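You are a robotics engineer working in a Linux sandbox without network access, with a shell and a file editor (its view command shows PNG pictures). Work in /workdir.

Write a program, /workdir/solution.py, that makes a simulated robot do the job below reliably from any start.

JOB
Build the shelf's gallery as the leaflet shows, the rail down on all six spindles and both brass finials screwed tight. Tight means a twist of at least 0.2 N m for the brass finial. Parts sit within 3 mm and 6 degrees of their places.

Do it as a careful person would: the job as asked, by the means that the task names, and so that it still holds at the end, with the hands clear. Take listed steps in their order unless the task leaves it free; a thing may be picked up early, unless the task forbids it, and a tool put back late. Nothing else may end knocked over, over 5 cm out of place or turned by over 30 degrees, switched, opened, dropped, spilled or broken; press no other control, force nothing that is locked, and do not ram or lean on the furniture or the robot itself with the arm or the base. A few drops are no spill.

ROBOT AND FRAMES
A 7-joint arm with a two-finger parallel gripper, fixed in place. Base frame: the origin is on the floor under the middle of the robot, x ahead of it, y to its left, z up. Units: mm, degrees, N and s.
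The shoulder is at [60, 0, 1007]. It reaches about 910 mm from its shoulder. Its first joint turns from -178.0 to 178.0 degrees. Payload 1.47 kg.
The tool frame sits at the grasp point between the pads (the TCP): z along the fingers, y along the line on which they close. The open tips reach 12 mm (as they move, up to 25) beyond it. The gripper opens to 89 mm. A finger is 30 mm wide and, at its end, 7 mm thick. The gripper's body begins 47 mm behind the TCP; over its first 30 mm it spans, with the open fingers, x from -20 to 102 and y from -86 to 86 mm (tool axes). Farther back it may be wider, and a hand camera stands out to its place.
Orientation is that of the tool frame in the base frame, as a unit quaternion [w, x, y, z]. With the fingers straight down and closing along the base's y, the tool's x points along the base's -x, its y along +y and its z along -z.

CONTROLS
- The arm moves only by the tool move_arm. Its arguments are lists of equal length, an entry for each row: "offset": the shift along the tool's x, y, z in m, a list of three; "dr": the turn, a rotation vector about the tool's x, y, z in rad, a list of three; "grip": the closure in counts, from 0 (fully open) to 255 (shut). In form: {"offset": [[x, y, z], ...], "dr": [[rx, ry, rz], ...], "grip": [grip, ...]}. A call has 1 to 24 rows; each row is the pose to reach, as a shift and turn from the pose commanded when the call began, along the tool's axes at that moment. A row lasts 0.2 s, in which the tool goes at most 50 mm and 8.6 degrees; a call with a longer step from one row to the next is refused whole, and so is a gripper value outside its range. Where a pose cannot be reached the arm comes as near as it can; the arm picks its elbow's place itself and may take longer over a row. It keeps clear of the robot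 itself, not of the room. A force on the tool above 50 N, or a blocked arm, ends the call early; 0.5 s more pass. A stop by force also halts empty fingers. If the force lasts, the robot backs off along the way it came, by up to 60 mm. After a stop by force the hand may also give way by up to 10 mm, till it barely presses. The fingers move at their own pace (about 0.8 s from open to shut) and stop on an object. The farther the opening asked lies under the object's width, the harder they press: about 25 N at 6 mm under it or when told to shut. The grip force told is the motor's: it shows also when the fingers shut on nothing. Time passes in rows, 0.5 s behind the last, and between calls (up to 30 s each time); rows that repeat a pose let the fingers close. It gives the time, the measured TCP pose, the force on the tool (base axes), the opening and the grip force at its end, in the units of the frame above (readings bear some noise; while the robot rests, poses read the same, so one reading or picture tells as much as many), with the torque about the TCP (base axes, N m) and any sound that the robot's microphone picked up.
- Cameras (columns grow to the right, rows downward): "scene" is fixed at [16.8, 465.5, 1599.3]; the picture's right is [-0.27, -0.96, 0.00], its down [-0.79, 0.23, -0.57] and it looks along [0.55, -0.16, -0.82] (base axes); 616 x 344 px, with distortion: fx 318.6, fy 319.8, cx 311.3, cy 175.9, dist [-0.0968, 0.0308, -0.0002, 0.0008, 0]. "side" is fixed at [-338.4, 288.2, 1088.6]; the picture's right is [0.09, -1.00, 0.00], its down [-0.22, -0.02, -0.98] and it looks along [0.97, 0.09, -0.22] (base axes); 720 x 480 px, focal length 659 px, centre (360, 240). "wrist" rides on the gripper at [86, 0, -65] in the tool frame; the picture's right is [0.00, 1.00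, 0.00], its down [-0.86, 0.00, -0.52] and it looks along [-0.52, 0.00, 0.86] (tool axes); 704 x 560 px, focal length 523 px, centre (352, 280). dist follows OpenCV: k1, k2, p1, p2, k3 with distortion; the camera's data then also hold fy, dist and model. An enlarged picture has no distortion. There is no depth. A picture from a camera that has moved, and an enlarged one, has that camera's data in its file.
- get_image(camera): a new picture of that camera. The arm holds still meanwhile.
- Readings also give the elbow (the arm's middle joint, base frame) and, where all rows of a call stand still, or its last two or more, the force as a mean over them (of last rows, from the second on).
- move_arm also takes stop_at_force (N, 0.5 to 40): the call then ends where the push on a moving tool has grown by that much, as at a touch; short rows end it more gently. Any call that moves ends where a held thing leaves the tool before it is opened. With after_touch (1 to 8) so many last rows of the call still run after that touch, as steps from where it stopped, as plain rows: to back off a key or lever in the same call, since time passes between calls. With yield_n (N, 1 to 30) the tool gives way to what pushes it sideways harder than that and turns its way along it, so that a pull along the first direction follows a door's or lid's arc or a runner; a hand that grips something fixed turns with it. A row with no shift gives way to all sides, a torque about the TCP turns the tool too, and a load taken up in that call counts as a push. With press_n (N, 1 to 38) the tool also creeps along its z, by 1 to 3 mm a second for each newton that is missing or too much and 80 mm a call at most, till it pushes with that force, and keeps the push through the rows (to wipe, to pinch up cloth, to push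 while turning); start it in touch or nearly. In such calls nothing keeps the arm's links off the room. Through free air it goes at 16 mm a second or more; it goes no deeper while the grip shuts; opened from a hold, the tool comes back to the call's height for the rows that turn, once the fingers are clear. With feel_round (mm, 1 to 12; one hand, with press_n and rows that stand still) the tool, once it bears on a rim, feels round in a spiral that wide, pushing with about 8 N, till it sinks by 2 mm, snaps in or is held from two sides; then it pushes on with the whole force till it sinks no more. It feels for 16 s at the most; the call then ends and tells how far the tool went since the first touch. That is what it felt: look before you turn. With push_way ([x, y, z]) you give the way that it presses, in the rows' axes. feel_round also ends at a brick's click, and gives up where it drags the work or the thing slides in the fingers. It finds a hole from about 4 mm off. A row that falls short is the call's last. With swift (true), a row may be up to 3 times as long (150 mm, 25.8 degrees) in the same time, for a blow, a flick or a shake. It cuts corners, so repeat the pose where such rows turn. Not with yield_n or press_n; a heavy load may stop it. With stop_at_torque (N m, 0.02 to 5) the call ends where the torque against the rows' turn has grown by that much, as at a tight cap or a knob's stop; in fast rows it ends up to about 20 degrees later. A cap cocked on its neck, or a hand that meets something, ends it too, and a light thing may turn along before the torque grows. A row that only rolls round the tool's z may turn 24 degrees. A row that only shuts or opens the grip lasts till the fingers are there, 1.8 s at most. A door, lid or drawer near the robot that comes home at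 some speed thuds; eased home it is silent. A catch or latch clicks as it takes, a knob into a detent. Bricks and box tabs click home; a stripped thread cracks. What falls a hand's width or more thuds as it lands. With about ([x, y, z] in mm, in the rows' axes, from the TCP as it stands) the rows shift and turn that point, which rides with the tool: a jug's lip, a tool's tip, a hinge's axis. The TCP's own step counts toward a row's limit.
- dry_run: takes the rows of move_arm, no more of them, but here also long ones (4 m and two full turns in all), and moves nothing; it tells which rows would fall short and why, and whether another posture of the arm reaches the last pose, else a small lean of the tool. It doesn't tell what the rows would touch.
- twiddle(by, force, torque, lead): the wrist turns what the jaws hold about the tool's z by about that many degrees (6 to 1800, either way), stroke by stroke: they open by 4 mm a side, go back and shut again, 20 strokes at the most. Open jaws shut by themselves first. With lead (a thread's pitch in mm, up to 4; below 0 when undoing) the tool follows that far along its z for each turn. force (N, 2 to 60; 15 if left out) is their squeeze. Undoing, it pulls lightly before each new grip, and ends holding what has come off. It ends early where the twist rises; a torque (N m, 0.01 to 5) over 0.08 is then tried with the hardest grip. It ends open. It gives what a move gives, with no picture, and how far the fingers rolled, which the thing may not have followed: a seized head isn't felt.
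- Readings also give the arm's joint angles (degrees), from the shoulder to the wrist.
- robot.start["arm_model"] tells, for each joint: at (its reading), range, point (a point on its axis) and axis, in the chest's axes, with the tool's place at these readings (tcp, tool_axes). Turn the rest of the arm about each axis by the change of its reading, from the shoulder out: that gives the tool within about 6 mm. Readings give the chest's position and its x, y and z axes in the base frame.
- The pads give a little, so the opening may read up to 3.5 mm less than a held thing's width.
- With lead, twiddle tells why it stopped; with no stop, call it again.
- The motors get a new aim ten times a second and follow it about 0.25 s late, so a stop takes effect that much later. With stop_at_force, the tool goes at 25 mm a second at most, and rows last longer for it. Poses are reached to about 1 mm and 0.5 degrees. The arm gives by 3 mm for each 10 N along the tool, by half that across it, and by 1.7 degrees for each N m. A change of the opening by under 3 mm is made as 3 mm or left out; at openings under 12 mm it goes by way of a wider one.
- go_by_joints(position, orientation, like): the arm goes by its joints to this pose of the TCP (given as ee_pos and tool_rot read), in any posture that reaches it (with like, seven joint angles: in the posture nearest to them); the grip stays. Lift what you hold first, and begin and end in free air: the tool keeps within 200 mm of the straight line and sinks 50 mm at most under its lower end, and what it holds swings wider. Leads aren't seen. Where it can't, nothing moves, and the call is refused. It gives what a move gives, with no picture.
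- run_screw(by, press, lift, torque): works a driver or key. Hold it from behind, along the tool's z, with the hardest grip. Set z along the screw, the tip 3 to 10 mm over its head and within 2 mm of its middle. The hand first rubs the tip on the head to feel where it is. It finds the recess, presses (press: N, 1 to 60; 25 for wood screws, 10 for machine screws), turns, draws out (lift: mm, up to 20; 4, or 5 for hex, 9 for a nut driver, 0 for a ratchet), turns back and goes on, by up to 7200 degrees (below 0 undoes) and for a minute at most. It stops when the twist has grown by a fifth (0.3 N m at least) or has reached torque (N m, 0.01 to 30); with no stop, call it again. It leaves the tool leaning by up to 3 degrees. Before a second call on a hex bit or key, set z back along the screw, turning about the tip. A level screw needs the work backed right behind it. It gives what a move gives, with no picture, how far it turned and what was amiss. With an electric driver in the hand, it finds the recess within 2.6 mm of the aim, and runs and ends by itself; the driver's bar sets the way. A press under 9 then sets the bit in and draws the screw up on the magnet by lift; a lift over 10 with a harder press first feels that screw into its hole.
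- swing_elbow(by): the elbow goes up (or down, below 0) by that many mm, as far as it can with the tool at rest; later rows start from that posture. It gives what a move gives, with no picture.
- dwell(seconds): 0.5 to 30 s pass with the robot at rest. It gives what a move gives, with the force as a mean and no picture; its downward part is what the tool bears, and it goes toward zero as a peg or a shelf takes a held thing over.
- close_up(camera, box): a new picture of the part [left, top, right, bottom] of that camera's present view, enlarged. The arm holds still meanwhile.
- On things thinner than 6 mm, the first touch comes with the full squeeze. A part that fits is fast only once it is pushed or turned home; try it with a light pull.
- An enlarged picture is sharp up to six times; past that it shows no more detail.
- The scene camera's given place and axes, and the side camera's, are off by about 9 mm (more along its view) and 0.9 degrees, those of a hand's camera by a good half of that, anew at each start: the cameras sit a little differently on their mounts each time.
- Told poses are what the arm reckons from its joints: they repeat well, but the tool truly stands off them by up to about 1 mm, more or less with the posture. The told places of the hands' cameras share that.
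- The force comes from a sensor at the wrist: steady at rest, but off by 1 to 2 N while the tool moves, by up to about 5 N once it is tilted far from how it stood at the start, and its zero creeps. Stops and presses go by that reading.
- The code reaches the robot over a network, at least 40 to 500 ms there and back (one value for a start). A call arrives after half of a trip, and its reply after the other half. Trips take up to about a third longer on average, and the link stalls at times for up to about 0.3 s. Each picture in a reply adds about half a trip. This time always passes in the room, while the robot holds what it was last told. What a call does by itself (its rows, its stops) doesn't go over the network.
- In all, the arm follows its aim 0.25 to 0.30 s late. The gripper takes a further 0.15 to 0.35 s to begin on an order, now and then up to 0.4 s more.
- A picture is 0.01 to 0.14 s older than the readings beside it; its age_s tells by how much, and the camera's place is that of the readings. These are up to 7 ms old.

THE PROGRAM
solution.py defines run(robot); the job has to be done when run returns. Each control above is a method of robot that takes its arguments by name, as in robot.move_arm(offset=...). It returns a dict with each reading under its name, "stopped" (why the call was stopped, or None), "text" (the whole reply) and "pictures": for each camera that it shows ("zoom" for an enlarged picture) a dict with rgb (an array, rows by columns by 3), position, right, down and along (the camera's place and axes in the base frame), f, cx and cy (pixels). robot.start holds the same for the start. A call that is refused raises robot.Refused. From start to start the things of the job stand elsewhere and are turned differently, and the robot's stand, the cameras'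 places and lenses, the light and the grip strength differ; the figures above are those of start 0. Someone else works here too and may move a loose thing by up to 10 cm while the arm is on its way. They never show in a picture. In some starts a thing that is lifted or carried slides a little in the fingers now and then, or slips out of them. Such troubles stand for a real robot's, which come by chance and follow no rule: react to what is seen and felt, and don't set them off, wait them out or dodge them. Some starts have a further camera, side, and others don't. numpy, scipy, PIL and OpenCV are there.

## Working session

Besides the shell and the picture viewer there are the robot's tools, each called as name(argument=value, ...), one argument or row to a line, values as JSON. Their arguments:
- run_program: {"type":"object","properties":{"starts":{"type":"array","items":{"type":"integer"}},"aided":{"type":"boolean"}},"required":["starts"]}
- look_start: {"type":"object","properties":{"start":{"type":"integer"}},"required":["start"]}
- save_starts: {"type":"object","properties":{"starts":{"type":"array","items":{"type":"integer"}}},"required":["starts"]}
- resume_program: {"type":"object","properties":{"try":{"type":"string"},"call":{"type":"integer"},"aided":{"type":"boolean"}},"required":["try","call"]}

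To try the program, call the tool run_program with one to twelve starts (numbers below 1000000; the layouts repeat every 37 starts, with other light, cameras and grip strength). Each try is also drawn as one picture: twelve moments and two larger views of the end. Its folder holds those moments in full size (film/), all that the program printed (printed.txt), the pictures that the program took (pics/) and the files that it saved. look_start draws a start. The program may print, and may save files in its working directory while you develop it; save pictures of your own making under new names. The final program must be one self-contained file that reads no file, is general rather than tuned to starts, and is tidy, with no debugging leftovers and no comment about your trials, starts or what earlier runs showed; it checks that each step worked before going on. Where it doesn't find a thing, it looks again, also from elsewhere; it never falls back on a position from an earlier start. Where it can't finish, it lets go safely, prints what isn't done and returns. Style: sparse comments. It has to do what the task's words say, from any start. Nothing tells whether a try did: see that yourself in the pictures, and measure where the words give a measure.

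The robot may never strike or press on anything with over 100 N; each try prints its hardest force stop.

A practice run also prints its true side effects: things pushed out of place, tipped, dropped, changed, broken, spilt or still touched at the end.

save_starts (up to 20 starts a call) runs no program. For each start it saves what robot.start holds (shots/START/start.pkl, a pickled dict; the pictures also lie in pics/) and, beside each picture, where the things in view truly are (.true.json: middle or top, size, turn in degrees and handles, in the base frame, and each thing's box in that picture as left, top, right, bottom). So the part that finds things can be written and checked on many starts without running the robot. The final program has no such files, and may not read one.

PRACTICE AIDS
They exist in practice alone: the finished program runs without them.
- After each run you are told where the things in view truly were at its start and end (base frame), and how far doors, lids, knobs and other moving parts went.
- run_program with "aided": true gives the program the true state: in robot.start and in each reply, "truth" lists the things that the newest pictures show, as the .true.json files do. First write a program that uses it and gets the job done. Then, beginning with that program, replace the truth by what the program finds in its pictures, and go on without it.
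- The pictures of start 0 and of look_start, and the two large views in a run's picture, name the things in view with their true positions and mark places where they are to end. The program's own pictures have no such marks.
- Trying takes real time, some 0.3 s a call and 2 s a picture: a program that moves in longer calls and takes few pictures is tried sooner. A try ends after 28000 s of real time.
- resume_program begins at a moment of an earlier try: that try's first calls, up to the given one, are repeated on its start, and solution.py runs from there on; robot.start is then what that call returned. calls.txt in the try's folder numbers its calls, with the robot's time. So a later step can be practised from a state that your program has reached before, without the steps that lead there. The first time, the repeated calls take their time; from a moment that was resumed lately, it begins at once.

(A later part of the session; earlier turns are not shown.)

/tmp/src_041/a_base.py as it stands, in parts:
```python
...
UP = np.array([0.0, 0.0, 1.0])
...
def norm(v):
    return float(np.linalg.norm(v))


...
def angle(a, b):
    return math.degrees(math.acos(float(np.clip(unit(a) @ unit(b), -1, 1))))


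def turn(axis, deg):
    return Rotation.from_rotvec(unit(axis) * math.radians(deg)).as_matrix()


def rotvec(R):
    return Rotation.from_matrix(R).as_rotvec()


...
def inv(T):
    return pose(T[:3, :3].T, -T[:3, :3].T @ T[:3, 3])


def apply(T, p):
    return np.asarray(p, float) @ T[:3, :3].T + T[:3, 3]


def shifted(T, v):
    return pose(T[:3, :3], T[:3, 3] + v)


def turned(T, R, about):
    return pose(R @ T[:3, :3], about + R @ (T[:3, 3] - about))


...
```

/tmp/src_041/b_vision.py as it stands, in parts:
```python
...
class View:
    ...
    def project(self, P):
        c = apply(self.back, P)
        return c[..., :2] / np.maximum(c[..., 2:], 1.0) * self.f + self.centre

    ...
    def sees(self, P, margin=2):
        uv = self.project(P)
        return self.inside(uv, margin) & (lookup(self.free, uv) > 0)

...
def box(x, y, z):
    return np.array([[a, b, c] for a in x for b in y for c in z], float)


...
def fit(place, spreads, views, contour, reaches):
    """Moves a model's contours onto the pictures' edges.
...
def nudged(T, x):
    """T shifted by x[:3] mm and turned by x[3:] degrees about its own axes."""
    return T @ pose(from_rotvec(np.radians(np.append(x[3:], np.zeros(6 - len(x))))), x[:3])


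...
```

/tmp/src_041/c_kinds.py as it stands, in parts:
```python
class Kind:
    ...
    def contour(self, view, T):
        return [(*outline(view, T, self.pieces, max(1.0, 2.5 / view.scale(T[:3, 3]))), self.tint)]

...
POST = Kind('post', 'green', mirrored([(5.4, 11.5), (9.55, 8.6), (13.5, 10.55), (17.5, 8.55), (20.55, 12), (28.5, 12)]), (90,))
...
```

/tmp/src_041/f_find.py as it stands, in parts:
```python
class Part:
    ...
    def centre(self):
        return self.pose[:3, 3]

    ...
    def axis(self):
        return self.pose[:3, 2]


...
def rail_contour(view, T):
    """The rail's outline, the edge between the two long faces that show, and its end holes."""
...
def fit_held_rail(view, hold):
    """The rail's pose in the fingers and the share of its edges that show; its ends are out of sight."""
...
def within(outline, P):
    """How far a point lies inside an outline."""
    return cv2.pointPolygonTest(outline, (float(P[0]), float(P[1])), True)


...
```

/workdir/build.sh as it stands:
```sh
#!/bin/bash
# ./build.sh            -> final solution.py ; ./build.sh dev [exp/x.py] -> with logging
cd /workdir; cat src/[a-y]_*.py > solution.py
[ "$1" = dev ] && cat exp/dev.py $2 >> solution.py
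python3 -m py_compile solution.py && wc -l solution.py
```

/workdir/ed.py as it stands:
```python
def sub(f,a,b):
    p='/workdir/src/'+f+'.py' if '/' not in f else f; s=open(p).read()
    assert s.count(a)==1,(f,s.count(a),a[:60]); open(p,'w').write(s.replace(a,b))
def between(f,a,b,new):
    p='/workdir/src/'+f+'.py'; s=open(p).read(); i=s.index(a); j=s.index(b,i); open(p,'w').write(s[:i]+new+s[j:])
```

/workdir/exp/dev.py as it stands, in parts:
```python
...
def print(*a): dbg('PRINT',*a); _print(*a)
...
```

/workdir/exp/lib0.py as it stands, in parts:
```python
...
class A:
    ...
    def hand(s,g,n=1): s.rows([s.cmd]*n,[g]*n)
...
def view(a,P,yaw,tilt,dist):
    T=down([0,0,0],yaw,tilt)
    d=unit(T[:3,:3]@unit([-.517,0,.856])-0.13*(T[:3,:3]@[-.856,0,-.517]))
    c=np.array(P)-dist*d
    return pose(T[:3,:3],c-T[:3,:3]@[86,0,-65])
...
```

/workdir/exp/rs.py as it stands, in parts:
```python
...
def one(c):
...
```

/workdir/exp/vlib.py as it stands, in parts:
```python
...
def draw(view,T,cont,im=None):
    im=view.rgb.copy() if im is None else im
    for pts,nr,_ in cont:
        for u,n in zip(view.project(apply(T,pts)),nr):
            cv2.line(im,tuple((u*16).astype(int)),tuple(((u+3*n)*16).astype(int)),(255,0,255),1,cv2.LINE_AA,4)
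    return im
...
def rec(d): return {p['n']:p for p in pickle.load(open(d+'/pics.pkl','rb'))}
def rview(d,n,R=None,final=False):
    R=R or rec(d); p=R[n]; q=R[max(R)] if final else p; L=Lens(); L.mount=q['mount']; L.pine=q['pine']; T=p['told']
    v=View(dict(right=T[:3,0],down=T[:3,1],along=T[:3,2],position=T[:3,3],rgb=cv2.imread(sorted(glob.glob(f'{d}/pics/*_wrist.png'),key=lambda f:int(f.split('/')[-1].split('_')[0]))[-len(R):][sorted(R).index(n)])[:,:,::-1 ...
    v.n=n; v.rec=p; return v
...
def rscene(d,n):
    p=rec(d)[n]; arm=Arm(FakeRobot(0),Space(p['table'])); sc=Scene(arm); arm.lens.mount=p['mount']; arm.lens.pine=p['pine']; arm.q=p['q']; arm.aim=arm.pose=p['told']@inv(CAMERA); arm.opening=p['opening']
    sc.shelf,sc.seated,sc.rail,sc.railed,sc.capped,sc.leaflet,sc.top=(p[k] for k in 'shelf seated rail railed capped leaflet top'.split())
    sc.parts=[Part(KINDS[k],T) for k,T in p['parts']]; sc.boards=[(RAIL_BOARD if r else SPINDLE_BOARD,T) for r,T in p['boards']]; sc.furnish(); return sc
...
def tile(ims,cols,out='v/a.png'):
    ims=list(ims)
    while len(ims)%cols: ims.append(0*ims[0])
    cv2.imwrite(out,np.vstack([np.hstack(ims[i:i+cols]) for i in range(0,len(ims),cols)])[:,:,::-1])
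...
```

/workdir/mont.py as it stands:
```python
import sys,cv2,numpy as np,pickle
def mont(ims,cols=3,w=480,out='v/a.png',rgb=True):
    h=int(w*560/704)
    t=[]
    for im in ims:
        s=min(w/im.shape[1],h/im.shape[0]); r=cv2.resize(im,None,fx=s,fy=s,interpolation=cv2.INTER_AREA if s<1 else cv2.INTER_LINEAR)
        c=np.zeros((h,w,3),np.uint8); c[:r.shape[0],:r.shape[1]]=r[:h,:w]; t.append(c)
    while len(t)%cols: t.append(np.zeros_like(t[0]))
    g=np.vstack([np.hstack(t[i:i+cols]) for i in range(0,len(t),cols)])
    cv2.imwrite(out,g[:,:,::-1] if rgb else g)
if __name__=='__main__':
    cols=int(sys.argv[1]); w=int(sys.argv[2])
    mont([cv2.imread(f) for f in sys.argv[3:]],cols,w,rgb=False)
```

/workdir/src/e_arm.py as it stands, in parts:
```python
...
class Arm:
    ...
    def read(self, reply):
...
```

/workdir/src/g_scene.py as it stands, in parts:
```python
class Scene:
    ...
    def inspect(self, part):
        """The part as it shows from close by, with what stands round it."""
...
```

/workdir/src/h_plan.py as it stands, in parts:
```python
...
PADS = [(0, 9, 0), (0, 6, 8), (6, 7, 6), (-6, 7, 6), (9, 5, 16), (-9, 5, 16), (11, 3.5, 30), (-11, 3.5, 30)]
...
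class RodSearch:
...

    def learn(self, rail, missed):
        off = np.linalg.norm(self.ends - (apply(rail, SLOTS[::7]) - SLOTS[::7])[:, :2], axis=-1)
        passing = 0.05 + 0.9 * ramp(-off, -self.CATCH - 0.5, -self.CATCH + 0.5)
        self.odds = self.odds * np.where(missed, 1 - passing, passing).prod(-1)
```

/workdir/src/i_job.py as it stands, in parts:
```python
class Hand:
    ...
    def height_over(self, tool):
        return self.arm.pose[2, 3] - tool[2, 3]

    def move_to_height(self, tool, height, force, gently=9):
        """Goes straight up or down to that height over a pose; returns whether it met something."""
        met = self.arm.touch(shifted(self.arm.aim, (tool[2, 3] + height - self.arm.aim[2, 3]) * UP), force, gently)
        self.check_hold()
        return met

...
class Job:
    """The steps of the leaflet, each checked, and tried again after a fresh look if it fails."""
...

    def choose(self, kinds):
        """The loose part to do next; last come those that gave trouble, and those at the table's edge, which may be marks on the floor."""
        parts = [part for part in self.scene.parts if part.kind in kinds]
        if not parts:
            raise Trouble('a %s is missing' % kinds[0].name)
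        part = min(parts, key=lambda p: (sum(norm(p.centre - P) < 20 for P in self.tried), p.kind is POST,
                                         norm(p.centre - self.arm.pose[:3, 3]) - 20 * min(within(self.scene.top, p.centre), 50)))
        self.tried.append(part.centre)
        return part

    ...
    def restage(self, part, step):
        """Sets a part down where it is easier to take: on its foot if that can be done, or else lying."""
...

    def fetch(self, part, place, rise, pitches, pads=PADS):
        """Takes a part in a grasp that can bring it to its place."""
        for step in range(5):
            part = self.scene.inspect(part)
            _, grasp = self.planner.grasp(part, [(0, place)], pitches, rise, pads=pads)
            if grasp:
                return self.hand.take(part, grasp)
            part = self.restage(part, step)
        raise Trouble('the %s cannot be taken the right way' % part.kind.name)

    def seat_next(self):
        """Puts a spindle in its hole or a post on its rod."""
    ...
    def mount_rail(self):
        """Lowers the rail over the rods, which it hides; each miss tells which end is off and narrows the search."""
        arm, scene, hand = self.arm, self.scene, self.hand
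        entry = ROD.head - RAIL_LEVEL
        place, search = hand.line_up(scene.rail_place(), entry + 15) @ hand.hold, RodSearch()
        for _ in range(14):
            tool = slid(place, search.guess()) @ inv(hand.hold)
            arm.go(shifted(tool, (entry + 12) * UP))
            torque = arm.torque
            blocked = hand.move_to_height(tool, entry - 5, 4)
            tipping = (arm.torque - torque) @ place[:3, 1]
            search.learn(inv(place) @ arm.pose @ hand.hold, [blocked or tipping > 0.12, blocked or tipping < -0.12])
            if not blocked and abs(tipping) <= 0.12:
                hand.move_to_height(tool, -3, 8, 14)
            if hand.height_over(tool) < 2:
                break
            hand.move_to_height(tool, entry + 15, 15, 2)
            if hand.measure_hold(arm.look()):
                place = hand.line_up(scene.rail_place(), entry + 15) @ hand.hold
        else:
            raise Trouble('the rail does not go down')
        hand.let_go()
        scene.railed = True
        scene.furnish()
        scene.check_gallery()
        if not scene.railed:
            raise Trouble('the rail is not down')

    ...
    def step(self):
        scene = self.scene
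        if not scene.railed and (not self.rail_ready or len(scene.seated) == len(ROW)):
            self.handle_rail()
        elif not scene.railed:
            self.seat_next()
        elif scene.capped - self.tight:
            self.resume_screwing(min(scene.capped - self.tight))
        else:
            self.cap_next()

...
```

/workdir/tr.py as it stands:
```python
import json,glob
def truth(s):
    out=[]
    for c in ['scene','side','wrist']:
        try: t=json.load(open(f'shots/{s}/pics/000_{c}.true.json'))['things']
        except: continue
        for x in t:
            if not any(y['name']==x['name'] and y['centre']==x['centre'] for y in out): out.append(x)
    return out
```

```bash
cd /workdir && grep -n -A32 "^def fit_held_rail" src/*.py; grep -n -A16 "^def rail_contour" src/*.py; grep -n -A40 "^def fit(" src/b_vision.py; grep -h "rail hold" runs/04[1-6]*/log.txt | head -0; for d in runs/04[1-6]*; do echo -n "$d "; grep -m1 -A3 "> mount_rail" $d/log.txt | grep "rail hold" | cut -c1-100; echo; done | grep hold | awk '{$2="";$3="";$4="";$5="";print}'
```

```text
src/f_find.py:202:def fit_held_rail(view, hold):
src/f_find.py-203-    """The rail's pose in the fingers and the share of its edges that show; its ends are out of sight."""
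src/f_find.py-204-    def fitted(start):
src/f_find.py-205-        T, share = fit(lambda x: view.tool @ nudged(start, x), (0.01, 0.5, 3, 0.3, 3, 0.5), [view], rail_contour, (3, 1.5, 0.8, 0.5))
src/f_find.py-206-        return inv(view.tool) @ T, share
src/f_find.py-207-    starts = [turned(shifted(hold, z * UP), turn([0, 1, 0], deg), hold[:3, 3]) for z in (0, 5) for deg in (0, 6, -6, 14, -14)]
src/f_find.py-208-    return max(map(fitted, starts), key=lambda r: r[1] - 0.002 * sum(gap(r[0], hold)))
src/f_find.py-209-
src/f_find.py-210-
src/f_find.py-211-def find_table(plan, table):
src/f_find.py-212-    """The outline of as much of the table's top as the pictures show: the rectangle with the clearest border."""
src/f_find.py-213-    brown = cv2.blur(plan.layer(lambda view: view.colour('brown'), table), (7, 7))
src/f_find.py-214-    kernel, options = np.ones((11, 11), np.uint8), []
src/f_find.py-215-    for level in (0.15, 0.25, 0.35, 0.45, 0.6, 0.75):
src/f_find.py-216-        mask = cv2.morphologyEx((brown > level).astype(np.uint8), cv2.MORPH_OPEN, kernel)
src/f_find.py-217-        _, labels, stats, _ = cv2.connectedComponentsWithStats(mask)
src/f_find.py-218-        large = (stats[:, 4] * plan.CELL ** 2 > 20000)[labels] & (mask > 0)
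src/f_find.py-219-        if large.any():
src/f_find.py-220-            corners = cv2.boxPoints(cv2.minAreaRect(plan.grid[large][:, :2].astype(np.float32)))
src/f_find.py-221-            inside = plan.cover(np.eye(4), np.column_stack([corners, np.zeros(4)]))
src/f_find.py-222-            border = 2.0 * inside - cv2.erode(inside, kernel) - cv2.dilate(inside, kernel)
src/f_find.py-223-            options.append((np.sum(border * brown), corners))
src/f_find.py-224-    if not options:
src/f_find.py-225-        raise Trouble('the table does not show')
src/f_find.py-226-    return max(options, key=lambda o: o[0])[1]
src/f_find.py-227-
src/f_find.py-228-
src/f_find.py-229-def within(outline, P):
src/f_find.py-230-    """How far a point lies inside an outline."""
src/f_find.py-231-    return cv2.pointPolygonTest(outline, (float(P[0]), float(P[1])), True)
src/f_find.py-232-
src/f_find.py-233-
src/f_find.py-234-def find_leaflet(plan, table, shelf):
src/f_find.py:150:def rail_contour(view, T):
src/f_find.py-151-    """The rail's outline, the edge between the two long faces that show, and its end holes."""
src/f_find.py-152-    eye, half = apply(inv(T), view.eye), RAIL.max(0)
src/f_find.py-153-    corner = np.sign(eye) * half
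src/f_find.py-154-    contour = [(*outline(view, T, [RAIL], 3), 'white')]
src/f_find.py-155-    if np.all(np.abs(eye[1:]) - half[1:] > 0.12 * norm(eye[1:])):
src/f_find.py-156-        points = box(np.arange(-195, 196, 4), [corner[1]], [corner[2]])
src/f_find.py-157-        along = view.project(apply(T, points + [1, 0, 0])) - view.project(apply(T, points))
src/f_find.py-158-        seen = view.inside(view.project(apply(T, points)), 4)
src/f_find.py-159-        contour.append((points[seen], unit(along[seen])[:, ::-1] * [1, -1], None))
src/f_find.py-160-    ends = [P for P in SLOTS[::7] + [0, 0, corner[2]] if angle(eye - P, corner * UP) < 60]
src/f_find.py-161-    return contour + [hole_contour(view, T, ends, HOLE_RADIUS + 0.3)]
src/f_find.py-162-
src/f_find.py-163-
src/f_find.py-164-def rail_sections(views, T):
src/f_find.py-165-    """Poses near T, rolled and shifted across, in which the rail's long edges lie on edges in the pictures."""
src/f_find.py-166-    span = np.arange(-24, 24.1, 0.5)
185:def fit(place, spreads, views, contour, reaches):
186-    """Moves a model's contours onto the pictures' edges.
187-
188-    place(x) is the model's pose and spreads the range expected of x; contour(view, T) lists
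189-    (points, normals, tint); reaches are the search ranges in mm. Returns the pose and the
190-    share of the contour that lies on an edge.
191-    """
192-    x = np.zeros(len(spreads))
193-    prior = np.diag(1 / np.square(np.array(spreads, float)))
194-    for reach in list(reaches) + [None]:
195-        T = place(x)
196-        nearby = [T] + [place(x + d) for d in np.eye(len(x)) * 1e-3]
197-        misses, slopes, weights, hits = [], [], [], []
198-        for view in views:
199-            for points, normals, tint in contour(view, T):
200-                if len(points) < 3:
201-                    continue
202-                uv = np.array([view.project(apply(M, points)) for M in nearby])
203-                scale = view.scale(apply(T, points.mean(0)))
204-                pixels = max((reach or reaches[-1]) * scale, 2.0)
205-                offset, strength = find_edges(view, uv[0], normals, tint, pixels)
206-                spread = max(0.3 * pixels, 0.6)
207-                misses.append(offset / spread)
208-                slopes.append(np.sum((uv[1:] - uv[0]) * normals, 2).T / 1e-3 / spread)
209-                weights.append(0.3 * ramp(strength, 0.02, 0.1))
210-                hits.append((np.abs(offset) < max(1.0, 0.35 * scale)) & (strength > 0.03))
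211-        if not hits:
212-            return T, 0.0
213-        if reach is None:
214-            return T, np.concatenate(hits).sum() / max(sum(map(len, hits)), 12)
215-        r, J, weight = np.concatenate(misses), np.vstack(slopes), np.concatenate(weights)
216-        move = np.zeros(len(x))
217-        for soft in (4.0, 3.0, 2.0, 1.6, 1.6):
218-            w = weight / (1 + ((J @ move - r) / soft) ** 2) ** 2
219-            move = np.linalg.solve(J.T @ (J * w[:, None]) + prior, J.T @ (w * r) - prior @ x)
220-        x += move
221-
222-
223-def nudged(T, x):
224-    """T shifted by x[:3] mm and turned by x[3:] degrees about its own axes."""
225-    return T @ pose(from_rotvec(np.radians(np.append(x[3:], np.zeros(6 - len(x))))), x[:3])
runs/041_start145     hold [-0.41 -0.39 18.55] pitch 0.2
runs/041_start29     hold [ 0.18 0.33 18.24] pitch -0.0
runs/041_start36     hold [ 0.03 0.19 18.72] pitch 0.3
runs/041_start49     hold [ 0.28 0.12 22.72] pitch 0.0
runs/041_start53     hold [ 0.32 -0.62 18.93] pitch -0.3
runs/041_start55     hold [ 0.46 -0.04 19.23] pitch 0.4
runs/041_start56     hold [-0.2 0.26 17.53] pitch 0.2
runs/041_start57     hold [-0.04 -0.15 18.8 ] pitch -0.2
runs/041_start58     hold [-24.26 0.04 18.85] pitch 0.0
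runs/041_start86     hold [-0.99 0.05 21.67] pitch -0.5
runs/044_start54     hold [ 0.09 0.27 18.8 ] pitch -0.5
runs/045_start59     hold [-0.15 -0.01 20.31] pitch 0.2
runs/045_start61     hold [ 0.19 -0.07 18.17] pitch -0.0
runs/045_start62     hold [-24.83 0.27 18.24] pitch 0.1
runs/045_start63     hold [ 0.03 0.15 18.95] pitch -0.1
runs/045_start64     hold [ 0.36 -0.04 18.35] pitch -0.3
runs/045_start65     hold [-0.52 -0.01 21.08] pitch 0.2
runs/045_start67     hold [-0.21 0.13 18.08] pitch -0.1
runs/045_start68     hold [ 0.41 0.26 18.08] pitch -0.2
runs/045_start69     hold [-25.08 0.11 17.72] pitch -0.3
runs/045_start70     hold [-0.23 0.76 18.34] pitch -0.3
runs/045_start71     hold [-0.26 0.29 18.1 ] pitch -0.2
runs/046_start29     hold [ 0.14 0.45 19.64] pitch 0.0
runs/046_start59     hold [ 0.32 -0.2 18.48] pitch -0.4
runs/046_start62     hold [25.11 0.28 18.48] pitch -0.2
runs/046_start70     hold [-0. 0.16 18.41] pitch -0.2
runs/046_start72     hold [-0.25 0.01 17.88] pitch -0.9
runs/046_start74     hold [ 0.73 0.11 17.92] pitch 0.3
runs/046_start75     hold [ 0.16 0.34 17.87] pitch -0.2
runs/046_start76     hold [-0.12 1.06 21.63] pitch -2.5
runs/046_start77     hold [ 0.14 -0.44 18.8 ] pitch 0.3
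runs/046_start78     hold [-0.02 -0.28 19.29] pitch 0.1
runs/046_start79     hold [ 0.03 -0.14 18.62] pitch -0.2
runs/046_start80     hold [ 0.12 0.01 18.32] pitch 0.1
```

```bash
cd /workdir && cat > /tmp/rh.py <<'E'
exec(open('/workdir/exp/vlib.py').read())
d='runs/046_start76'; R=rec(d); v=rview(d,252,R); hold=R[252]['hold']
print(hold)
def fitted(start):
    T, share = fit(lambda x: v.tool @ nudged(start, x), (0.01, 0.5, 3, 0.3, 3, 0.5), [v], rail_contour, (3, 1.5, 0.8, 0.5))
    return inv(v.tool) @ T, share
for z in (0,5):
  for deg in (0,6,-6,14,-14):
    h,s=fitted(turned(shifted(hold, z * UP), turn([0, 1, 0], deg), hold[:3, 3])); print(z,deg,h[:3,3],'pitch %.1f'%(90-angle(h[:3,0],UP)),np.degrees(rotvec((inv(hold)@h)[:3,:3])),'%.2f'%s)
h,s=fit_held_rail(v,hold)
a=draw(v,v.tool@h,rail_contour(v,v.tool@h)); b=draw(v,v.tool@hold,rail_contour(v,v.tool@hold))
tile([v.rgb,a,b,rview('runs/046_start70',258).rgb],2)
print(R[252]['mount'], [t for t in R[252]['truth'] if t['name']=='gallery rail'], v.tool)
E
python3 /tmp/rh.py
```

```text
[[ 1.    0.    0.    0.24]
 [ 0.   -1.    0.    0.14]
 [ 0.   -0.   -1.   18.17]
 [ 0.    0.    0.    1.  ]]
0 0 [ 0.24  1.03 21.47] pitch -2.6 [-0.07 -2.66  0.94] 0.80
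0 6 [ 0.58  1.   21.38] pitch -2.7 [-0.08 -2.77  0.97] 0.81
0 -6 [-0.11  1.03 21.52] pitch -2.5 [-0.05 -2.6   0.92] 0.81
0 14 [-0.01  0.91 17.15] pitch -8.0 [-0.08 -8.01  1.07] 0.57
0 -14 [ 0.52  0.98 17.04] pitch 13.7 [ 0.01 13.64  0.64] 0.40
5 0 [ 0.24  1.05 21.57] pitch -2.6 [-0.04 -2.65  0.94] 0.80
5 6 [ 0.6   1.03 21.52] pitch -2.7 [-0.05 -2.76  0.96] 0.81
5 -6 [-0.12  1.06 21.63] pitch -2.5 [-0.02 -2.59  0.91] 0.81
5 14 [ 1.07  1.02 21.49] pitch -2.9 [-0.08 -2.99  1.01] 0.81
5 -14 [-1.91  1.09 26.76] pitch 12.4 [-0.04 12.33  0.66] 0.37
[[  1.     0.01   0.   -12.49]
 [ -0.01   1.     0.01   2.59]
 [ -0.    -0.01   1.    -8.92]
 [  0.     0.     0.     1.  ]] [{'name': 'gallery rail', 'centre': [378.0, 374.0, 864.0], 'size': [400.0, 22.0, 13.0], 'yaw': 136.0, 'tilt': 0, 'foot_top_z': [857.0, 870.0]}] [[ -0.72   0.69   0.   377.4 ]
 [  0.69   0.72   0.   374.83]
 [ -0.     0.01  -1.   881.48]
 [  0.     0.     0.     1.  ]]
```

View /workdir/v/a.png

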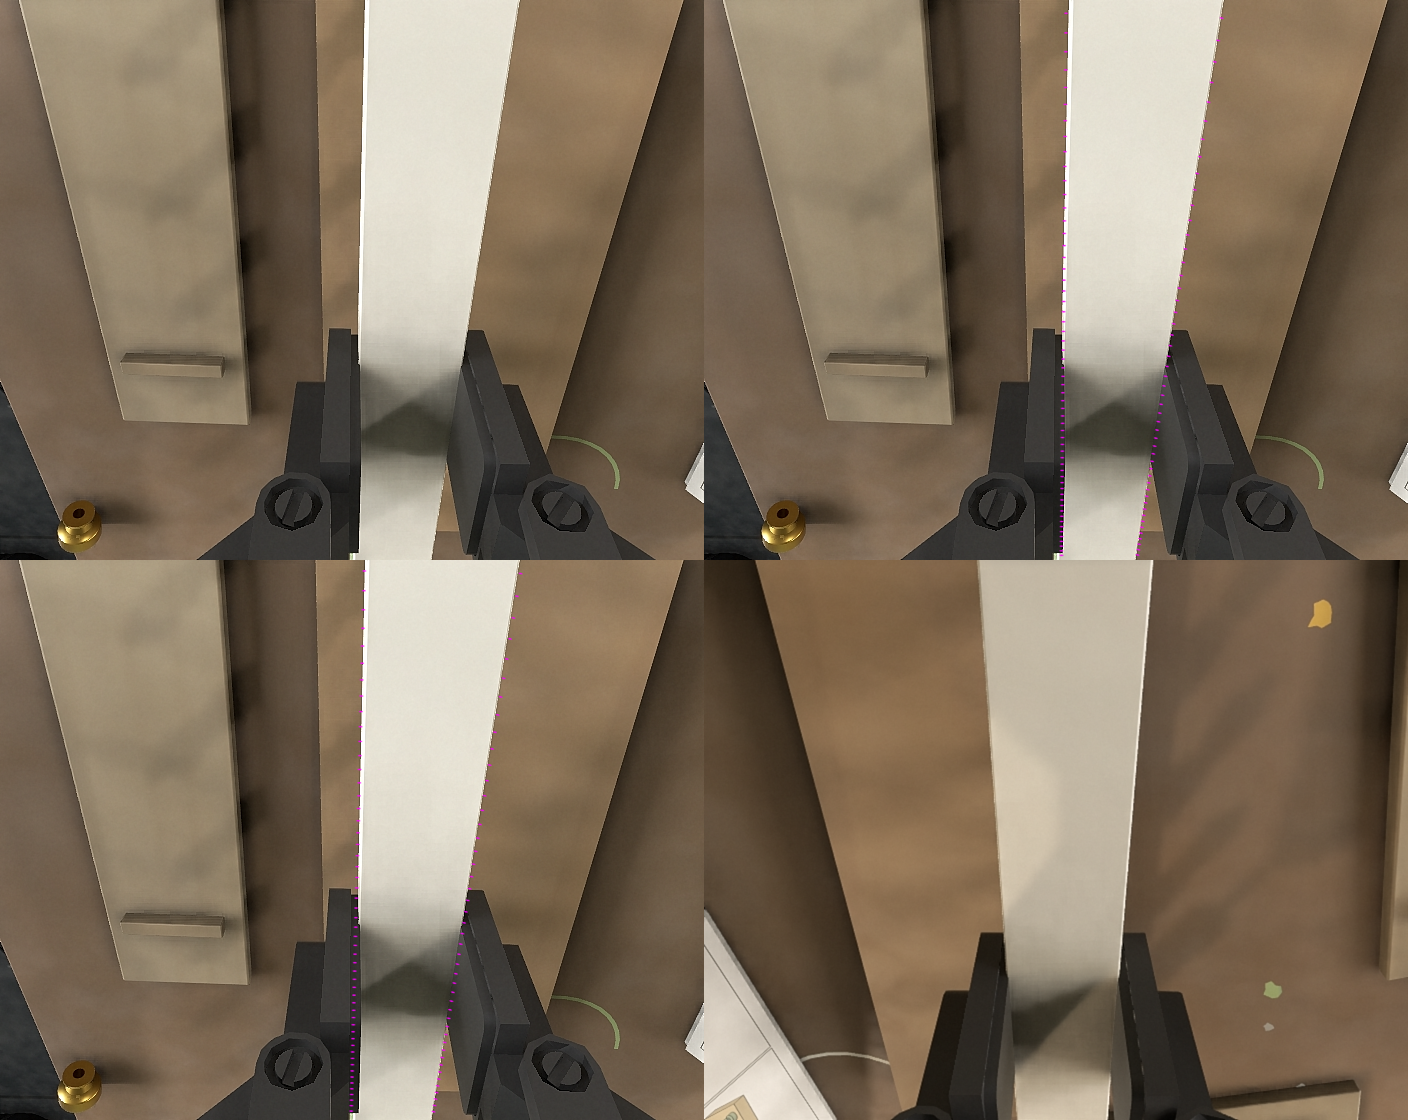

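```bash
cd /workdir && grep -n -A34 "^def find_edges" src/b_vision.py; cat >> /tmp/rh.py <<'E'
ims=[]
def z(im,x,y,T):
    k=9; c=im[y-18:y+18,x-18:x+18]; c=cv2.resize(c,None,fx=k,fy=k,interpolation=cv2.INTER_NEAREST)
    for TT,col in ((v.tool@h,(255,0,255)),(v.tool@hold,(0,200,255))):
      for yy in (-11,11):
        for zz in (6.5,-6.5):
            u=v.project(apply(TT,box(np.arange(-120,120,0.5),[yy],[zz])))
            for p in u:
                q=((p-[x-18,y-18]+0.5)*k).astype(int)
                if 0<=q[0]<36*k and 0<=q[1]<36*k: cv2.circle(c,tuple(q),1 if zz>0 else 0,col,-1)
    return c
for y,xl,xr in ((30,366,515),(170,363,495),(300,362,475),(400,360,460),(530,360,437)):
    ims+= [z(v.rgb,xl,y,0),z(v.rgb,xr,y,0)]
tile(ims[::2]+ims[1::2],5)
E
python3 /tmp/rh.py >/dev/null
```

```text
161:def find_edges(view, uv, normals, tint, reach):
162-    """For each point, the offset along its normal to the best edge, and that edge's strength; with no tint any edge counts."""
163-    t = np.arange(-math.ceil(reach) - 3, math.ceil(reach) + 4, 1.0)
164-    line = uv[:, None] + t[None, :, None] * normals[:, None]
165-    side = normals[:, None, ::-1] * [1.0, -1.0]
166-    logs = sum(sample(view.logs, line + k * side) for k in (-1, 0, 1)) / 3
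167-    drop = (logs[:, :-4] + 2 * logs[:, 1:-3] - 2 * logs[:, 3:-1] - logs[:, 4:]) / 3
168-    signed = drop @ TINTS[tint] if tint else 0.4 * np.linalg.norm(drop, axis=2)
169-    strength = np.maximum(signed, 0) + 0.15 * np.linalg.norm(drop, axis=2) * (signed > -0.02)
170-    strength[:, 1:-1] *= (strength[:, 1:-1] >= strength[:, :-2]) & (strength[:, 1:-1] >= strength[:, 2:])
171-    t, strength = t[3:-3], strength[:, 1:-1]
172-    best = np.argmax(np.sqrt(strength) * np.exp(-0.25 * (t / reach) ** 2), 1)
173-    # The lens blurs in linear light, so that is where the edge is halfway.
174-    offset, span = t[best], np.arange(-3, 3.1, 0.5)
175-    for _ in range(2):
176-        line = uv[:, None] + (offset[:, None] + span)[..., None] * normals[:, None]
177-        light = sum(sample(view.rgb, line + k * side).astype(float) ** 2.2 for k in (-1, 0, 1))
178-        inner, outer = light[:, :2].mean(1), light[:, -2:].mean(1)
179-        way = (inner - outer) / (inner + outer + 1) ** 2
180-        share = np.einsum('ijk,ik->ij', light - outer[:, None], way) / (np.sum((inner - outer) * way, 1)[:, None] + 1e-12)
181-        offset = offset + np.clip(np.clip(share[:, 1:-1], -0.1, 1.1).sum(1) * 0.5 - 2.75, -1, 1)
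182-    return offset, strength[np.arange(len(uv)), best]
183-
184-
185-def fit(place, spreads, views, contour, reaches):
186-    """Moves a model's contours onto the pictures' edges.
187-
188-    place(x) is the model's pose and spreads the range expected of x; contour(view, T) lists
189-    (points, normals, tint); reaches are the search ranges in mm. Returns the pose and the
190-    share of the contour that lies on an edge.
191-    """
192-    x = np.zeros(len(spreads))
193-    prior = np.diag(1 / np.square(np.array(spreads, float)))
194-    for reach in list(reaches) + [None]:
195-        T = place(x)
```

View /workdir/v/a.png

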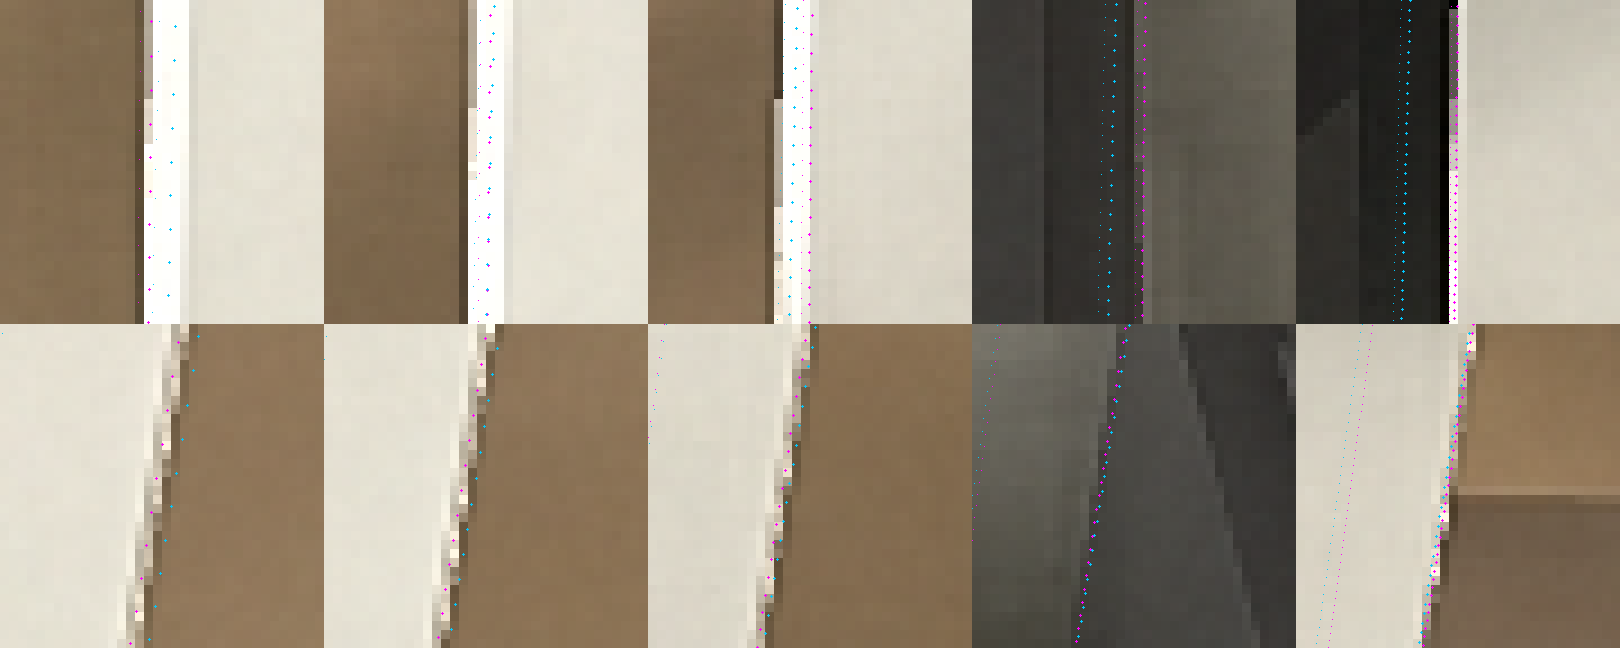

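```bash
cd /workdir && sed -n 1,160p src/b_vision.py | grep -v "^$" | sed -n 20,150p; sed -n 226,282p src/b_vision.py; grep -n -A12 "^def visible" src/*.py | cut -d- -f3-
```

```text
        self.adopt(lens)
    def adopt(self, lens):
        self.pose = self.told @ lens.mount
        self.back = inv(self.pose)
        self.eye = self.pose[:3, 3]
        self.pine = lens.pine
        self.maps = {}
        hand = silhouette(self, self.tool, self.hand)
        self.free = 1 - cv2.dilate(hand, np.ones((2 * int(0.005 * self.f) + 1,) * 2, np.uint8))
    def project(self, P):
        c = apply(self.back, P)
        return c[..., :2] / np.maximum(c[..., 2:], 1.0) * self.f + self.centre
    def scale(self, P):
        """Pixels per millimetre at P."""
        return self.f / max(apply(self.back, P)[2], 1.0)
    def on_level(self, uv, z):
        uv = np.asarray(uv, float)
        ray = np.concatenate([(uv - self.centre) / self.f, np.ones(uv.shape[:-1] + (1,))], -1) @ self.pose[:3, :3].T
        return self.eye + ray * ((z - self.eye[2]) / np.minimum(ray[..., 2:], -1e-3))
    def inside(self, uv, margin=0):
        return np.all((uv >= margin) & (uv <= self.size - 1 - margin), -1)
    def sees(self, P, margin=2):
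        uv = self.project(P)
        return self.inside(uv, margin) & (lookup(self.free, uv) > 0)
    def colour(self, name):
        """From 0 to 1, how much each pixel has that colour."""
        if not self.maps:
            red, light, blue = cv2.split(self.logs - self.pine)
            red, blue = red - light, blue - light
            green = np.minimum(ramp(-red - 0.8 * blue, 0.1, 0.24), ramp(-red, 0.1, 0.18)) * ramp(light, -1.3, -1)
            brass = ramp(0.7 * red - blue, 0.15, 0.33)
            gleam = ramp(light, 0.15, 0.3) * ramp(red - blue, -0.4, -0.25)
            brass = np.maximum(brass, gleam * cv2.morphologyEx(brass, cv2.MORPH_CLOSE, np.ones((21, 21), np.uint8)))
            white = ramp(blue - red + 0.25 * light, 0.15, 0.3) * ramp(light, -0.7, -0.3) * (1 - np.maximum(green, brass))
            grey = ramp(-cv2.blur(red + 0.55 * blue, (3, 3)), -0.04, 0.05)
            plain = ramp(light, -1.2, -0.9) * (1 - np.maximum(np.maximum(white, green), brass))
            self.maps = {'green': green, 'brass': brass, 'white': white, 'grey': grey * plain, 'brown': (1 - grey) * plain}
        return self.maps[name]
    def spots(self, scale):
        """How much darker each pixel is than what lies round it, for spots as small as a hole."""
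        kernel = cv2.getStructuringElement(cv2.MORPH_RECT, (int(11 * scale) | 1,) * 2)
        return cv2.morphologyEx(self.logs.mean(2), cv2.MORPH_BLACKHAT, kernel)
def ramp(x, low, high):
    return np.clip((x - low) / (high - low), 0, 1)
def lookup(image, uv):
    i = np.clip(np.rint(uv), 0, np.array(image.shape[1::-1]) - 1).astype(int)
    return image[i[..., 1], i[..., 0]]
def sample(image, uv):
    uv = np.asarray(uv, np.float32)
    return cv2.remap(image, uv[..., 0], uv[..., 1], cv2.INTER_LINEAR, borderMode=cv2.BORDER_REPLICATE)
def paint(shape, outlines):
    mask = np.zeros(shape, np.uint8)
    for uv in outlines:
        cv2.fillConvexPoly(mask, cv2.convexHull(np.clip(uv * 16, -2e5, 2e5).astype(np.int32)), 1, cv2.LINE_8, 4)
    return mask
def silhouette(view, T, pieces):
    return paint(view.rgb.shape[:2], [view.project(apply(T, p)) for p in pieces])
def box(x, y, z):
    return np.array([[a, b, c] for a in x for b in y for c in z], float)
def ring(r, z, n=48):
    t = np.arange(n) * 2 * math.pi / n
    return np.column_stack([r * np.cos(t), r * np.sin(t), np.full(n, z)])
def lathe(profile, n=48):
    return [np.vstack([ring(r0, z0, n), ring(r1, z1, n)]) for (z0, r0), (z1, r1) in zip(profile, profile[1:]) if z1 > z0]
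def mirrored(half):
    return [(-z, r) for z, r in half[::-1]] + half
def tip_reach(opening):
    """How far the finger tips stand beyond the TCP."""
    return math.sqrt(55.0 ** 2 - (opening / 2 - 8.8) ** 2) - 29.7
def finger_pieces(opening):
    pieces = [box((-15.2, 15.2), (0, 7), (-39, 0)), box((-8, 8), (7, 14), (-39, -7)),
              box((-15, 15), (1, 21), (-60, -36)), box((-12, 12), (5, 36), (-70, -50))]
    return [(p + [0, opening / 2, tip_reach(opening)]) * [1, side, 1] for side in (1, -1) for p in pieces]
def outline(view, T, pieces, step):
    """Points of the silhouette of a union of convex pieces, with their outward normals in the picture."""
    shapes = [view.project(apply(T, p)) for p in pieces]
    points, normals = [], []
    for piece, uv in zip(pieces, shapes):
        i = cv2.convexHull(uv.astype(np.float32), returnPoints=False, clockwise=False)[:, 0]
        j = np.roll(i, -1)
        length = np.linalg.norm(piece[j] - piece[i], axis=1) + 1e-9
        total = np.concatenate([[0], np.cumsum(length)])
        s = np.arange(step / 2, total[-1], step)
        k = np.searchsorted(total, s) - 1
        t = ((s - total[k]) / length[k])[:, None]
        points.append(piece[i[k]] * (1 - t) + piece[j[k]] * t)
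        normals.append(unit(uv[j] - uv[i])[k][:, ::-1] * [1, -1])
    points, normals = np.vstack(points), np.vstack(normals)
    uv = view.project(apply(T, points))
    keep = view.inside(uv, 4)
    if len(pieces) > 1:
        mask = paint(view.rgb.shape[:2], shapes)
        keep &= (lookup(mask, uv + 1.8 * normals) == 0) & (lookup(mask, uv + 3.5 * normals) == 0)
    return points[keep], normals[keep]
# Weights on log R, G, B that rise from the surroundings into a thing of that colour.
TINTS = {'green': (-3.0, 3.6, -0.6), 'brass': (0.6, 0.6, -1.2), 'white': (-1.2, 0.0, 1.7), 'dark': (-0.6, -0.3, 0.0),
         'grey': (-3.0, 4.5, -1.2), 'pine': (0.3, 1.2, -1.2)}


def slid(T, x):
    """A flat thing's pose, shifted by x[:3] mm and turned by x[3] degrees about the vertical."""
    return T @ pose(turn(UP, x[3]), x[:3])


class Plan:
    """The pictures laid out on a level grid, for finding flat shapes."""
    CELL = 2.5

    def __init__(self, views, level):
        feet = np.array([v.on_level(v.centre, level) for v in views])
        self.middle = (feet.min(0) + feet.max(0)) / 2
        self.n = int((np.linalg.norm(feet - self.middle, axis=1).max() + 330) / self.CELL)
        span = np.arange(-self.n, self.n + 1) * self.CELL
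        self.grid = np.stack(np.meshgrid(span, span, [0]), -1)[:, :, 0] + flat(self.middle)
        self.views = views

    def layer(self, image_of, level):
        """The mean of what the pictures show at that level; 0 where none sees it."""
        total, count = np.zeros((2,) + self.grid.shape[:2], np.float32)
        for view in self.views:
            uv = view.project(self.grid + level * UP)
            seen = sample(view.free, uv) * view.inside(uv, 2)
            total += seen * sample(image_of(view), uv)
            count += seen
        return total / np.maximum(count, 1)

    def cover(self, T, piece):
        return paint(self.grid.shape[:2], [(apply(T, piece) - self.middle)[:, :2] / self.CELL + self.n])

    def match(self, terms, level, headings):
        """The best pose for a pattern and its score; each term is a layer, a weight and a rectangle (x, x, y, y)."""
        size, pad = 2 * self.n + 1, 100
        best = (None, -math.inf)
        for deg in headings:
            M = cv2.getRotationMatrix2D((self.n, self.n), float(deg), 1) + [[0, 0, pad], [0, 0, pad]]
            sums, score = {}, 0
            for layer, weight, rectangle in terms:
                if id(layer) not in sums:
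                    sums[id(layer)] = cv2.integral(cv2.warpAffine(layer, M, (size + 2 * pad,) * 2), sdepth=cv2.CV_32F)
                x0, x1, y0, y1 = (int(math.floor(v / self.CELL + 1)) + pad for v in rectangle)
                S = sums[id(layer)]
                strip = S[y1:y1 + size] - S[y0:y0 + size]
                score = score + (strip[:, x1:x1 + size] - strip[:, x0:x0 + size]) * (weight / (x1 - x0) / (y1 - y0))
            _, top, _, (i, j) = cv2.minMaxLoc(score)
            if top > best[1]:
                R = turn(UP, deg)
                best = (pose(R, flat(self.middle) + R @ [i - self.n, j - self.n, 0] * self.CELL + level * UP), top)
        return best


def surround(layer, weight, x, y, width):
    """Pattern terms for the four strips round a rectangle."""
    return [(layer, weight / 4, r) for r in ((-x - width, -x, -y, y), (x, x + width, -y, y),
                                             (-x, x, -y - width, -y), (-x, x, y, y + width))]
src/f_find.py:26:def visible(view, T, contour, space=None, skip=()):
    """The contour without what the fingers or other things hide."""
    out = []
    for points, normals, tint in contour:
        world = apply(T, points)
        keep = view.sees(world, 4)
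        if space and keep.any():
            keep[keep] = ~space.hidden(view.eye, world[keep], skip)
        out.append((points[keep], normals[keep], tint))
    return out


def fit_block(views, T0, corners, tint, reaches, spreads=(6, 6, 1.5, 3), space=None, skip=()):
```

```bash
cd /workdir && PYTHONPATH=. python3 - <<'E'
from ed import *
sub('f_find','''    def fitted(start):
        T, share = fit(lambda x: view.tool @ nudged(start, x), (0.01, 0.5, 3, 0.3, 3, 0.5), [view], rail_contour, (3, 1.5, 0.8, 0.5))
''','''    def contour(view, T):
        # A camera that sits well to one side has that side's finger in front of the rail's edge.
        side = apply(inv(T), view.eye)[1]
        return [(points[keep], normals[keep], tint) for points, normals, tint in rail_contour(view, T)
                for keep in [view.sees(apply(T, points)) | (np.sign(points[:, 1]) * side < 8)]]

    def fitted(start):
        T, share = fit(lambda x: view.tool @ nudged(start, x), (0.01, 0.5, 3, 0.3, 3, 0.5), [view], contour, (3, 1.5, 0.8, 0.5))
''')
between('i_job','''            tipping = (arm.torque - torque) @ place[:3, 1]
''','''            hand.move_to_height(tool, entry + 15, 15, 2)
''','''            rail = inv(place) @ arm.pose @ hand.hold
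            if not blocked and abs((arm.torque - torque) @ place[:3, 1]) <= 0.12:
                hand.move_to_height(tool, -3, 8, 14)
            if hand.height_over(tool) < 2:
                break
            tipping = (arm.torque - torque) @ place[:3, 1]
            search.learn(rail, [blocked or tipping > 0.12, blocked or tipping < -0.12])
''')
sub('h_plan','''    def learn(self, rail, missed):
''','''    def learn(self, rail, missed):
        """Takes in a pose in which the rail did not go down, and which of its ends were felt to miss."""
''')
sub('h_plan','''self.odds * np.where(missed, 1 - passing, passing).prod(-1)''','''self.odds * (np.where(missed, 1 - passing, passing).prod(-1) if any(missed) else 1 - passing.prod(-1))''')
E
cat ed.py; grep -n -A26 "def mount_rail" src/i_job.py
cat > /tmp/rh2.py <<'E'
exec(open('/workdir/exp/vlib.py').read())
for d in sorted(glob.glob('runs/04[1-6]*'))+sorted(glob.glob('runs/03[45]*'))+sorted(glob.glob('runs/02[59]*')):
    try: R=rec(d)
    except Exception: continue
    ns=[n for n in sorted(R) if R[n]['hold'] is not None and not R[n]['kind'] and len(R[n]['seated'])==8]
    if not ns: continue
    n=ns[0]; side=R[n]['mount'][0,3]
    if abs(side)<5: continue
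    v=rview(d,n,R); hold=R[n]['hold']; h,s=fit_held_rail(v,hold)
    print(d[5:],'side %.1f'%side,(inv(hold)@h)[:3,3],np.degrees(rotvec((inv(hold)@h)[:3,:3])),'%.2f'%s)
E
python3 /tmp/rh2.py
```

```text
def sub(f,a,b):
    p='/workdir/src/'+f+'.py' if '/' not in f else f; s=open(p).read()
    assert s.count(a)==1,(f,s.count(a),a[:60]); open(p,'w').write(s.replace(a,b))
def between(f,a,b,new):
    p='/workdir/src/'+f+'.py'; s=open(p).read(); i=s.index(a); j=s.index(b,i); open(p,'w').write(s[:i]+new+s[j:])
287:    def mount_rail(self):
288-        """Lowers the rail over the rods, which it hides; each miss tells which end is off and narrows the search."""
289-        arm, scene, hand = self.arm, self.scene, self.hand
290-        entry = ROD.head - RAIL_LEVEL
291-        place, search = hand.line_up(scene.rail_place(), entry + 15) @ hand.hold, RodSearch()
292-        for _ in range(14):
293-            tool = slid(place, search.guess()) @ inv(hand.hold)
294-            arm.go(shifted(tool, (entry + 12) * UP))
295-            torque = arm.torque
296-            blocked = hand.move_to_height(tool, entry - 5, 4)
297-            rail = inv(place) @ arm.pose @ hand.hold
298-            if not blocked and abs((arm.torque - torque) @ place[:3, 1]) <= 0.12:
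299-                hand.move_to_height(tool, -3, 8, 14)
300-            if hand.height_over(tool) < 2:
301-                break
302-            tipping = (arm.torque - torque) @ place[:3, 1]
303-            search.learn(rail, [blocked or tipping > 0.12, blocked or tipping < -0.12])
304-            hand.move_to_height(tool, entry + 15, 15, 2)
305-            if hand.measure_hold(arm.look()):
306-                place = hand.line_up(scene.rail_place(), entry + 15) @ hand.hold
307-        else:
308-            raise Trouble('the rail does not go down')
309-        hand.let_go()
310-        scene.railed = True
311-        scene.furnish()
312-        scene.check_gallery()
313-        if not scene.railed:
041_start55 side 6.0 [-0.21  0.09 -0.85] [ 0.02  0.46 -0.09] 0.86
045_start64 side 5.0 [ 0.04  0.12 -0.53] [ 0.01 -0.16  0.08] 0.89
046_start76 side -12.5 [ 0.   -0.03 -0.37] [0.03 0.19 0.12] 0.96
046_start77 side 5.2 [-0.09 -0.32 -0.84] [-0.    0.23  0.04] 0.92
034_start22 side -8.8 [ 0.    0.32 -0.58] [-0.01 -0.17 -0.11] 0.94
034_start28 side -6.5 [-0.01  0.68 -0.11] [-0.03 -0.09 -0.16] 0.90
035_start145 side -5.1 [ 0.17  0.58 -0.74] [-0.04  0.27 -0.23] 0.85
025_start30 side 5.0 [ 0.01  0.3  -0.05] [ 0.01 -0.02  0.01] 0.86
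029_start39 side 5.8 [-0.1  -0.48 -0.87] [ 0.03  0.13 -0.17] 0.85
```

```bash
cd /workdir && PYTHONPATH=. python3 - <<'E'
from ed import *
sub('i_job','''    def fetch(self, part, place, rise, pitches, pads=PADS):
''','''    def perched(self):
        """A part that lies on the brink of a board, so that a jolt would send it toward the table's edge; each is named once."""
        for part in self.scene.parts:
            brinks = [(corners.max(0) - np.abs(apply(inv(T), part.centre)))[:2].min() for corners, T in self.scene.boards]
            lying = abs(part.axis[2]) < 0.5 and part.centre[2] > self.space.table + 15
            if lying and any(abs(d) < 9 for d in brinks) and within(self.scene.top, part.centre) < 170 and not self.tries(part):
                self.tried.append(part.centre)
                return part

    def fetch(self, part, place, rise, pitches, pads=PADS):
''')
sub('i_job','''    def choose(self, kinds):
''','''    def tries(self, part):
        return sum(norm(part.centre - P) < 20 for P in self.tried)

    def choose(self, kinds):
''')
sub('i_job','''        part = min(parts, key=lambda p: (sum(norm(p.centre - P) < 20 for P in self.tried), p.kind is POST,
''','''        part = min(parts, key=lambda p: (self.tries(p), p.kind is POST,
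''')
sub('i_job','''        elif not scene.railed:
            self.seat_next()
''','''        elif part := self.perched():
            self.restage(scene.inspect(part), 0)
        elif not scene.railed:
            self.seat_next()
''')
E
cat exp/rs.py | head -30
```

```text
exec(open('/workdir/exp/vlib.py').read())
from multiprocessing import Pool
def cases(pat):
    out=[]
    for f in sorted(glob.glob(pat+'/log.txt')):
        L=open(f).read().split('\n')
        for i,l in enumerate(L):
            m=re.search(r'> restage (.*?)@\[(.*?)\]/(\d+) (\d)',l)
            if m:
                n=int(next(re.search(r'\[(\d+)\]$',x)[1] for x in L[i:] if 'hover fit' in x))
                out.append((f[:-8],n,m[1],np.array(m[2].split(),float),int(m[4])))
    return out
def one(c):
    d,n,name,P,step=c; sc=rscene(d,n); pl=Planner(sc); part=min(sc.parts,key=lambda p:norm(p.centre-P)); t=time.time(); res=[]
    class H:
        def take(s,part,grasp): s.g=grasp
        def set_down(s,targets,m):
            c,T=pl.setting(s.g.hold,targets,s.g.width,[part],30); res.append('c%3.0f tilt%3.0f edge%3.0f z%2.0f far%3.0f lean%2.0f'%(c,angle(T[:3,2],UP),within(sc.top,T[:3,3]),T[2,3]-sc.space.table,norm(T[:3,3]-P),angle((T@inv(s.g.hold))[:3,2],-UP)))
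    j=Job.__new__(Job); j.planner=pl; j.hand=H(); j.scene=sc
    try: j.restage(part,step)
    except Trouble as e: res.append(str(e))
    return '%s %s %3.0f e%3.0f s%d > %s %.0fs'%(d[14:],name[:3],angle(part.axis,UP),within(sc.top,P),step,res[0],time.time()-t)
if __name__=='__main__':
    for r in Pool(2).imap(one,cases('runs/045_*')): print(r,flush=True)
```

```bash
cd /workdir && PYTHONPATH=. python3 - <<'E'
from ed import *
sub('i_job','''toward the table's edge; each is named once."""''','''toward the table's edge."""''')
sub('i_job','''                self.tried.append(part.centre)
                return part
''','''                return part
''')
sub('i_job','''        elif part := self.perched():
''','''        elif part := self.perched():
            self.tried.append(part.centre)
''')
E
cat > /tmp/pc.py <<'E'
exec(open('/workdir/exp/rs.py').read().split("if __name__")[0])
for d in ('runs/046_start70','runs/045_start67','runs/041_start36','runs/046_start78','runs/046_start74'):
    R=rec(d); n=[n for n in sorted(R) if R[n]['parts']][0]
    sc=rscene(d,n); j=Job.__new__(Job); j.scene=sc; j.space=sc.space; j.tried=[]
    while p:=j.perched():
        j.tried.append(p.centre); print(one((d,n,'finial',p.centre,0)))
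E
python3 /tmp/pc.py; ./build.sh dev
```

```text
70 fin  93 e 67 s0 > c 18 tilt 10 edge181 z20 far377 lean26 6s
67 fin  90 e146 s0 > c  4 tilt104 edge183 z13 far 80 lean 1 2s
36 fin  90 e116 s0 > c  5 tilt104 edge265 z35 far284 lean 1 2s
2260 solution.py
```

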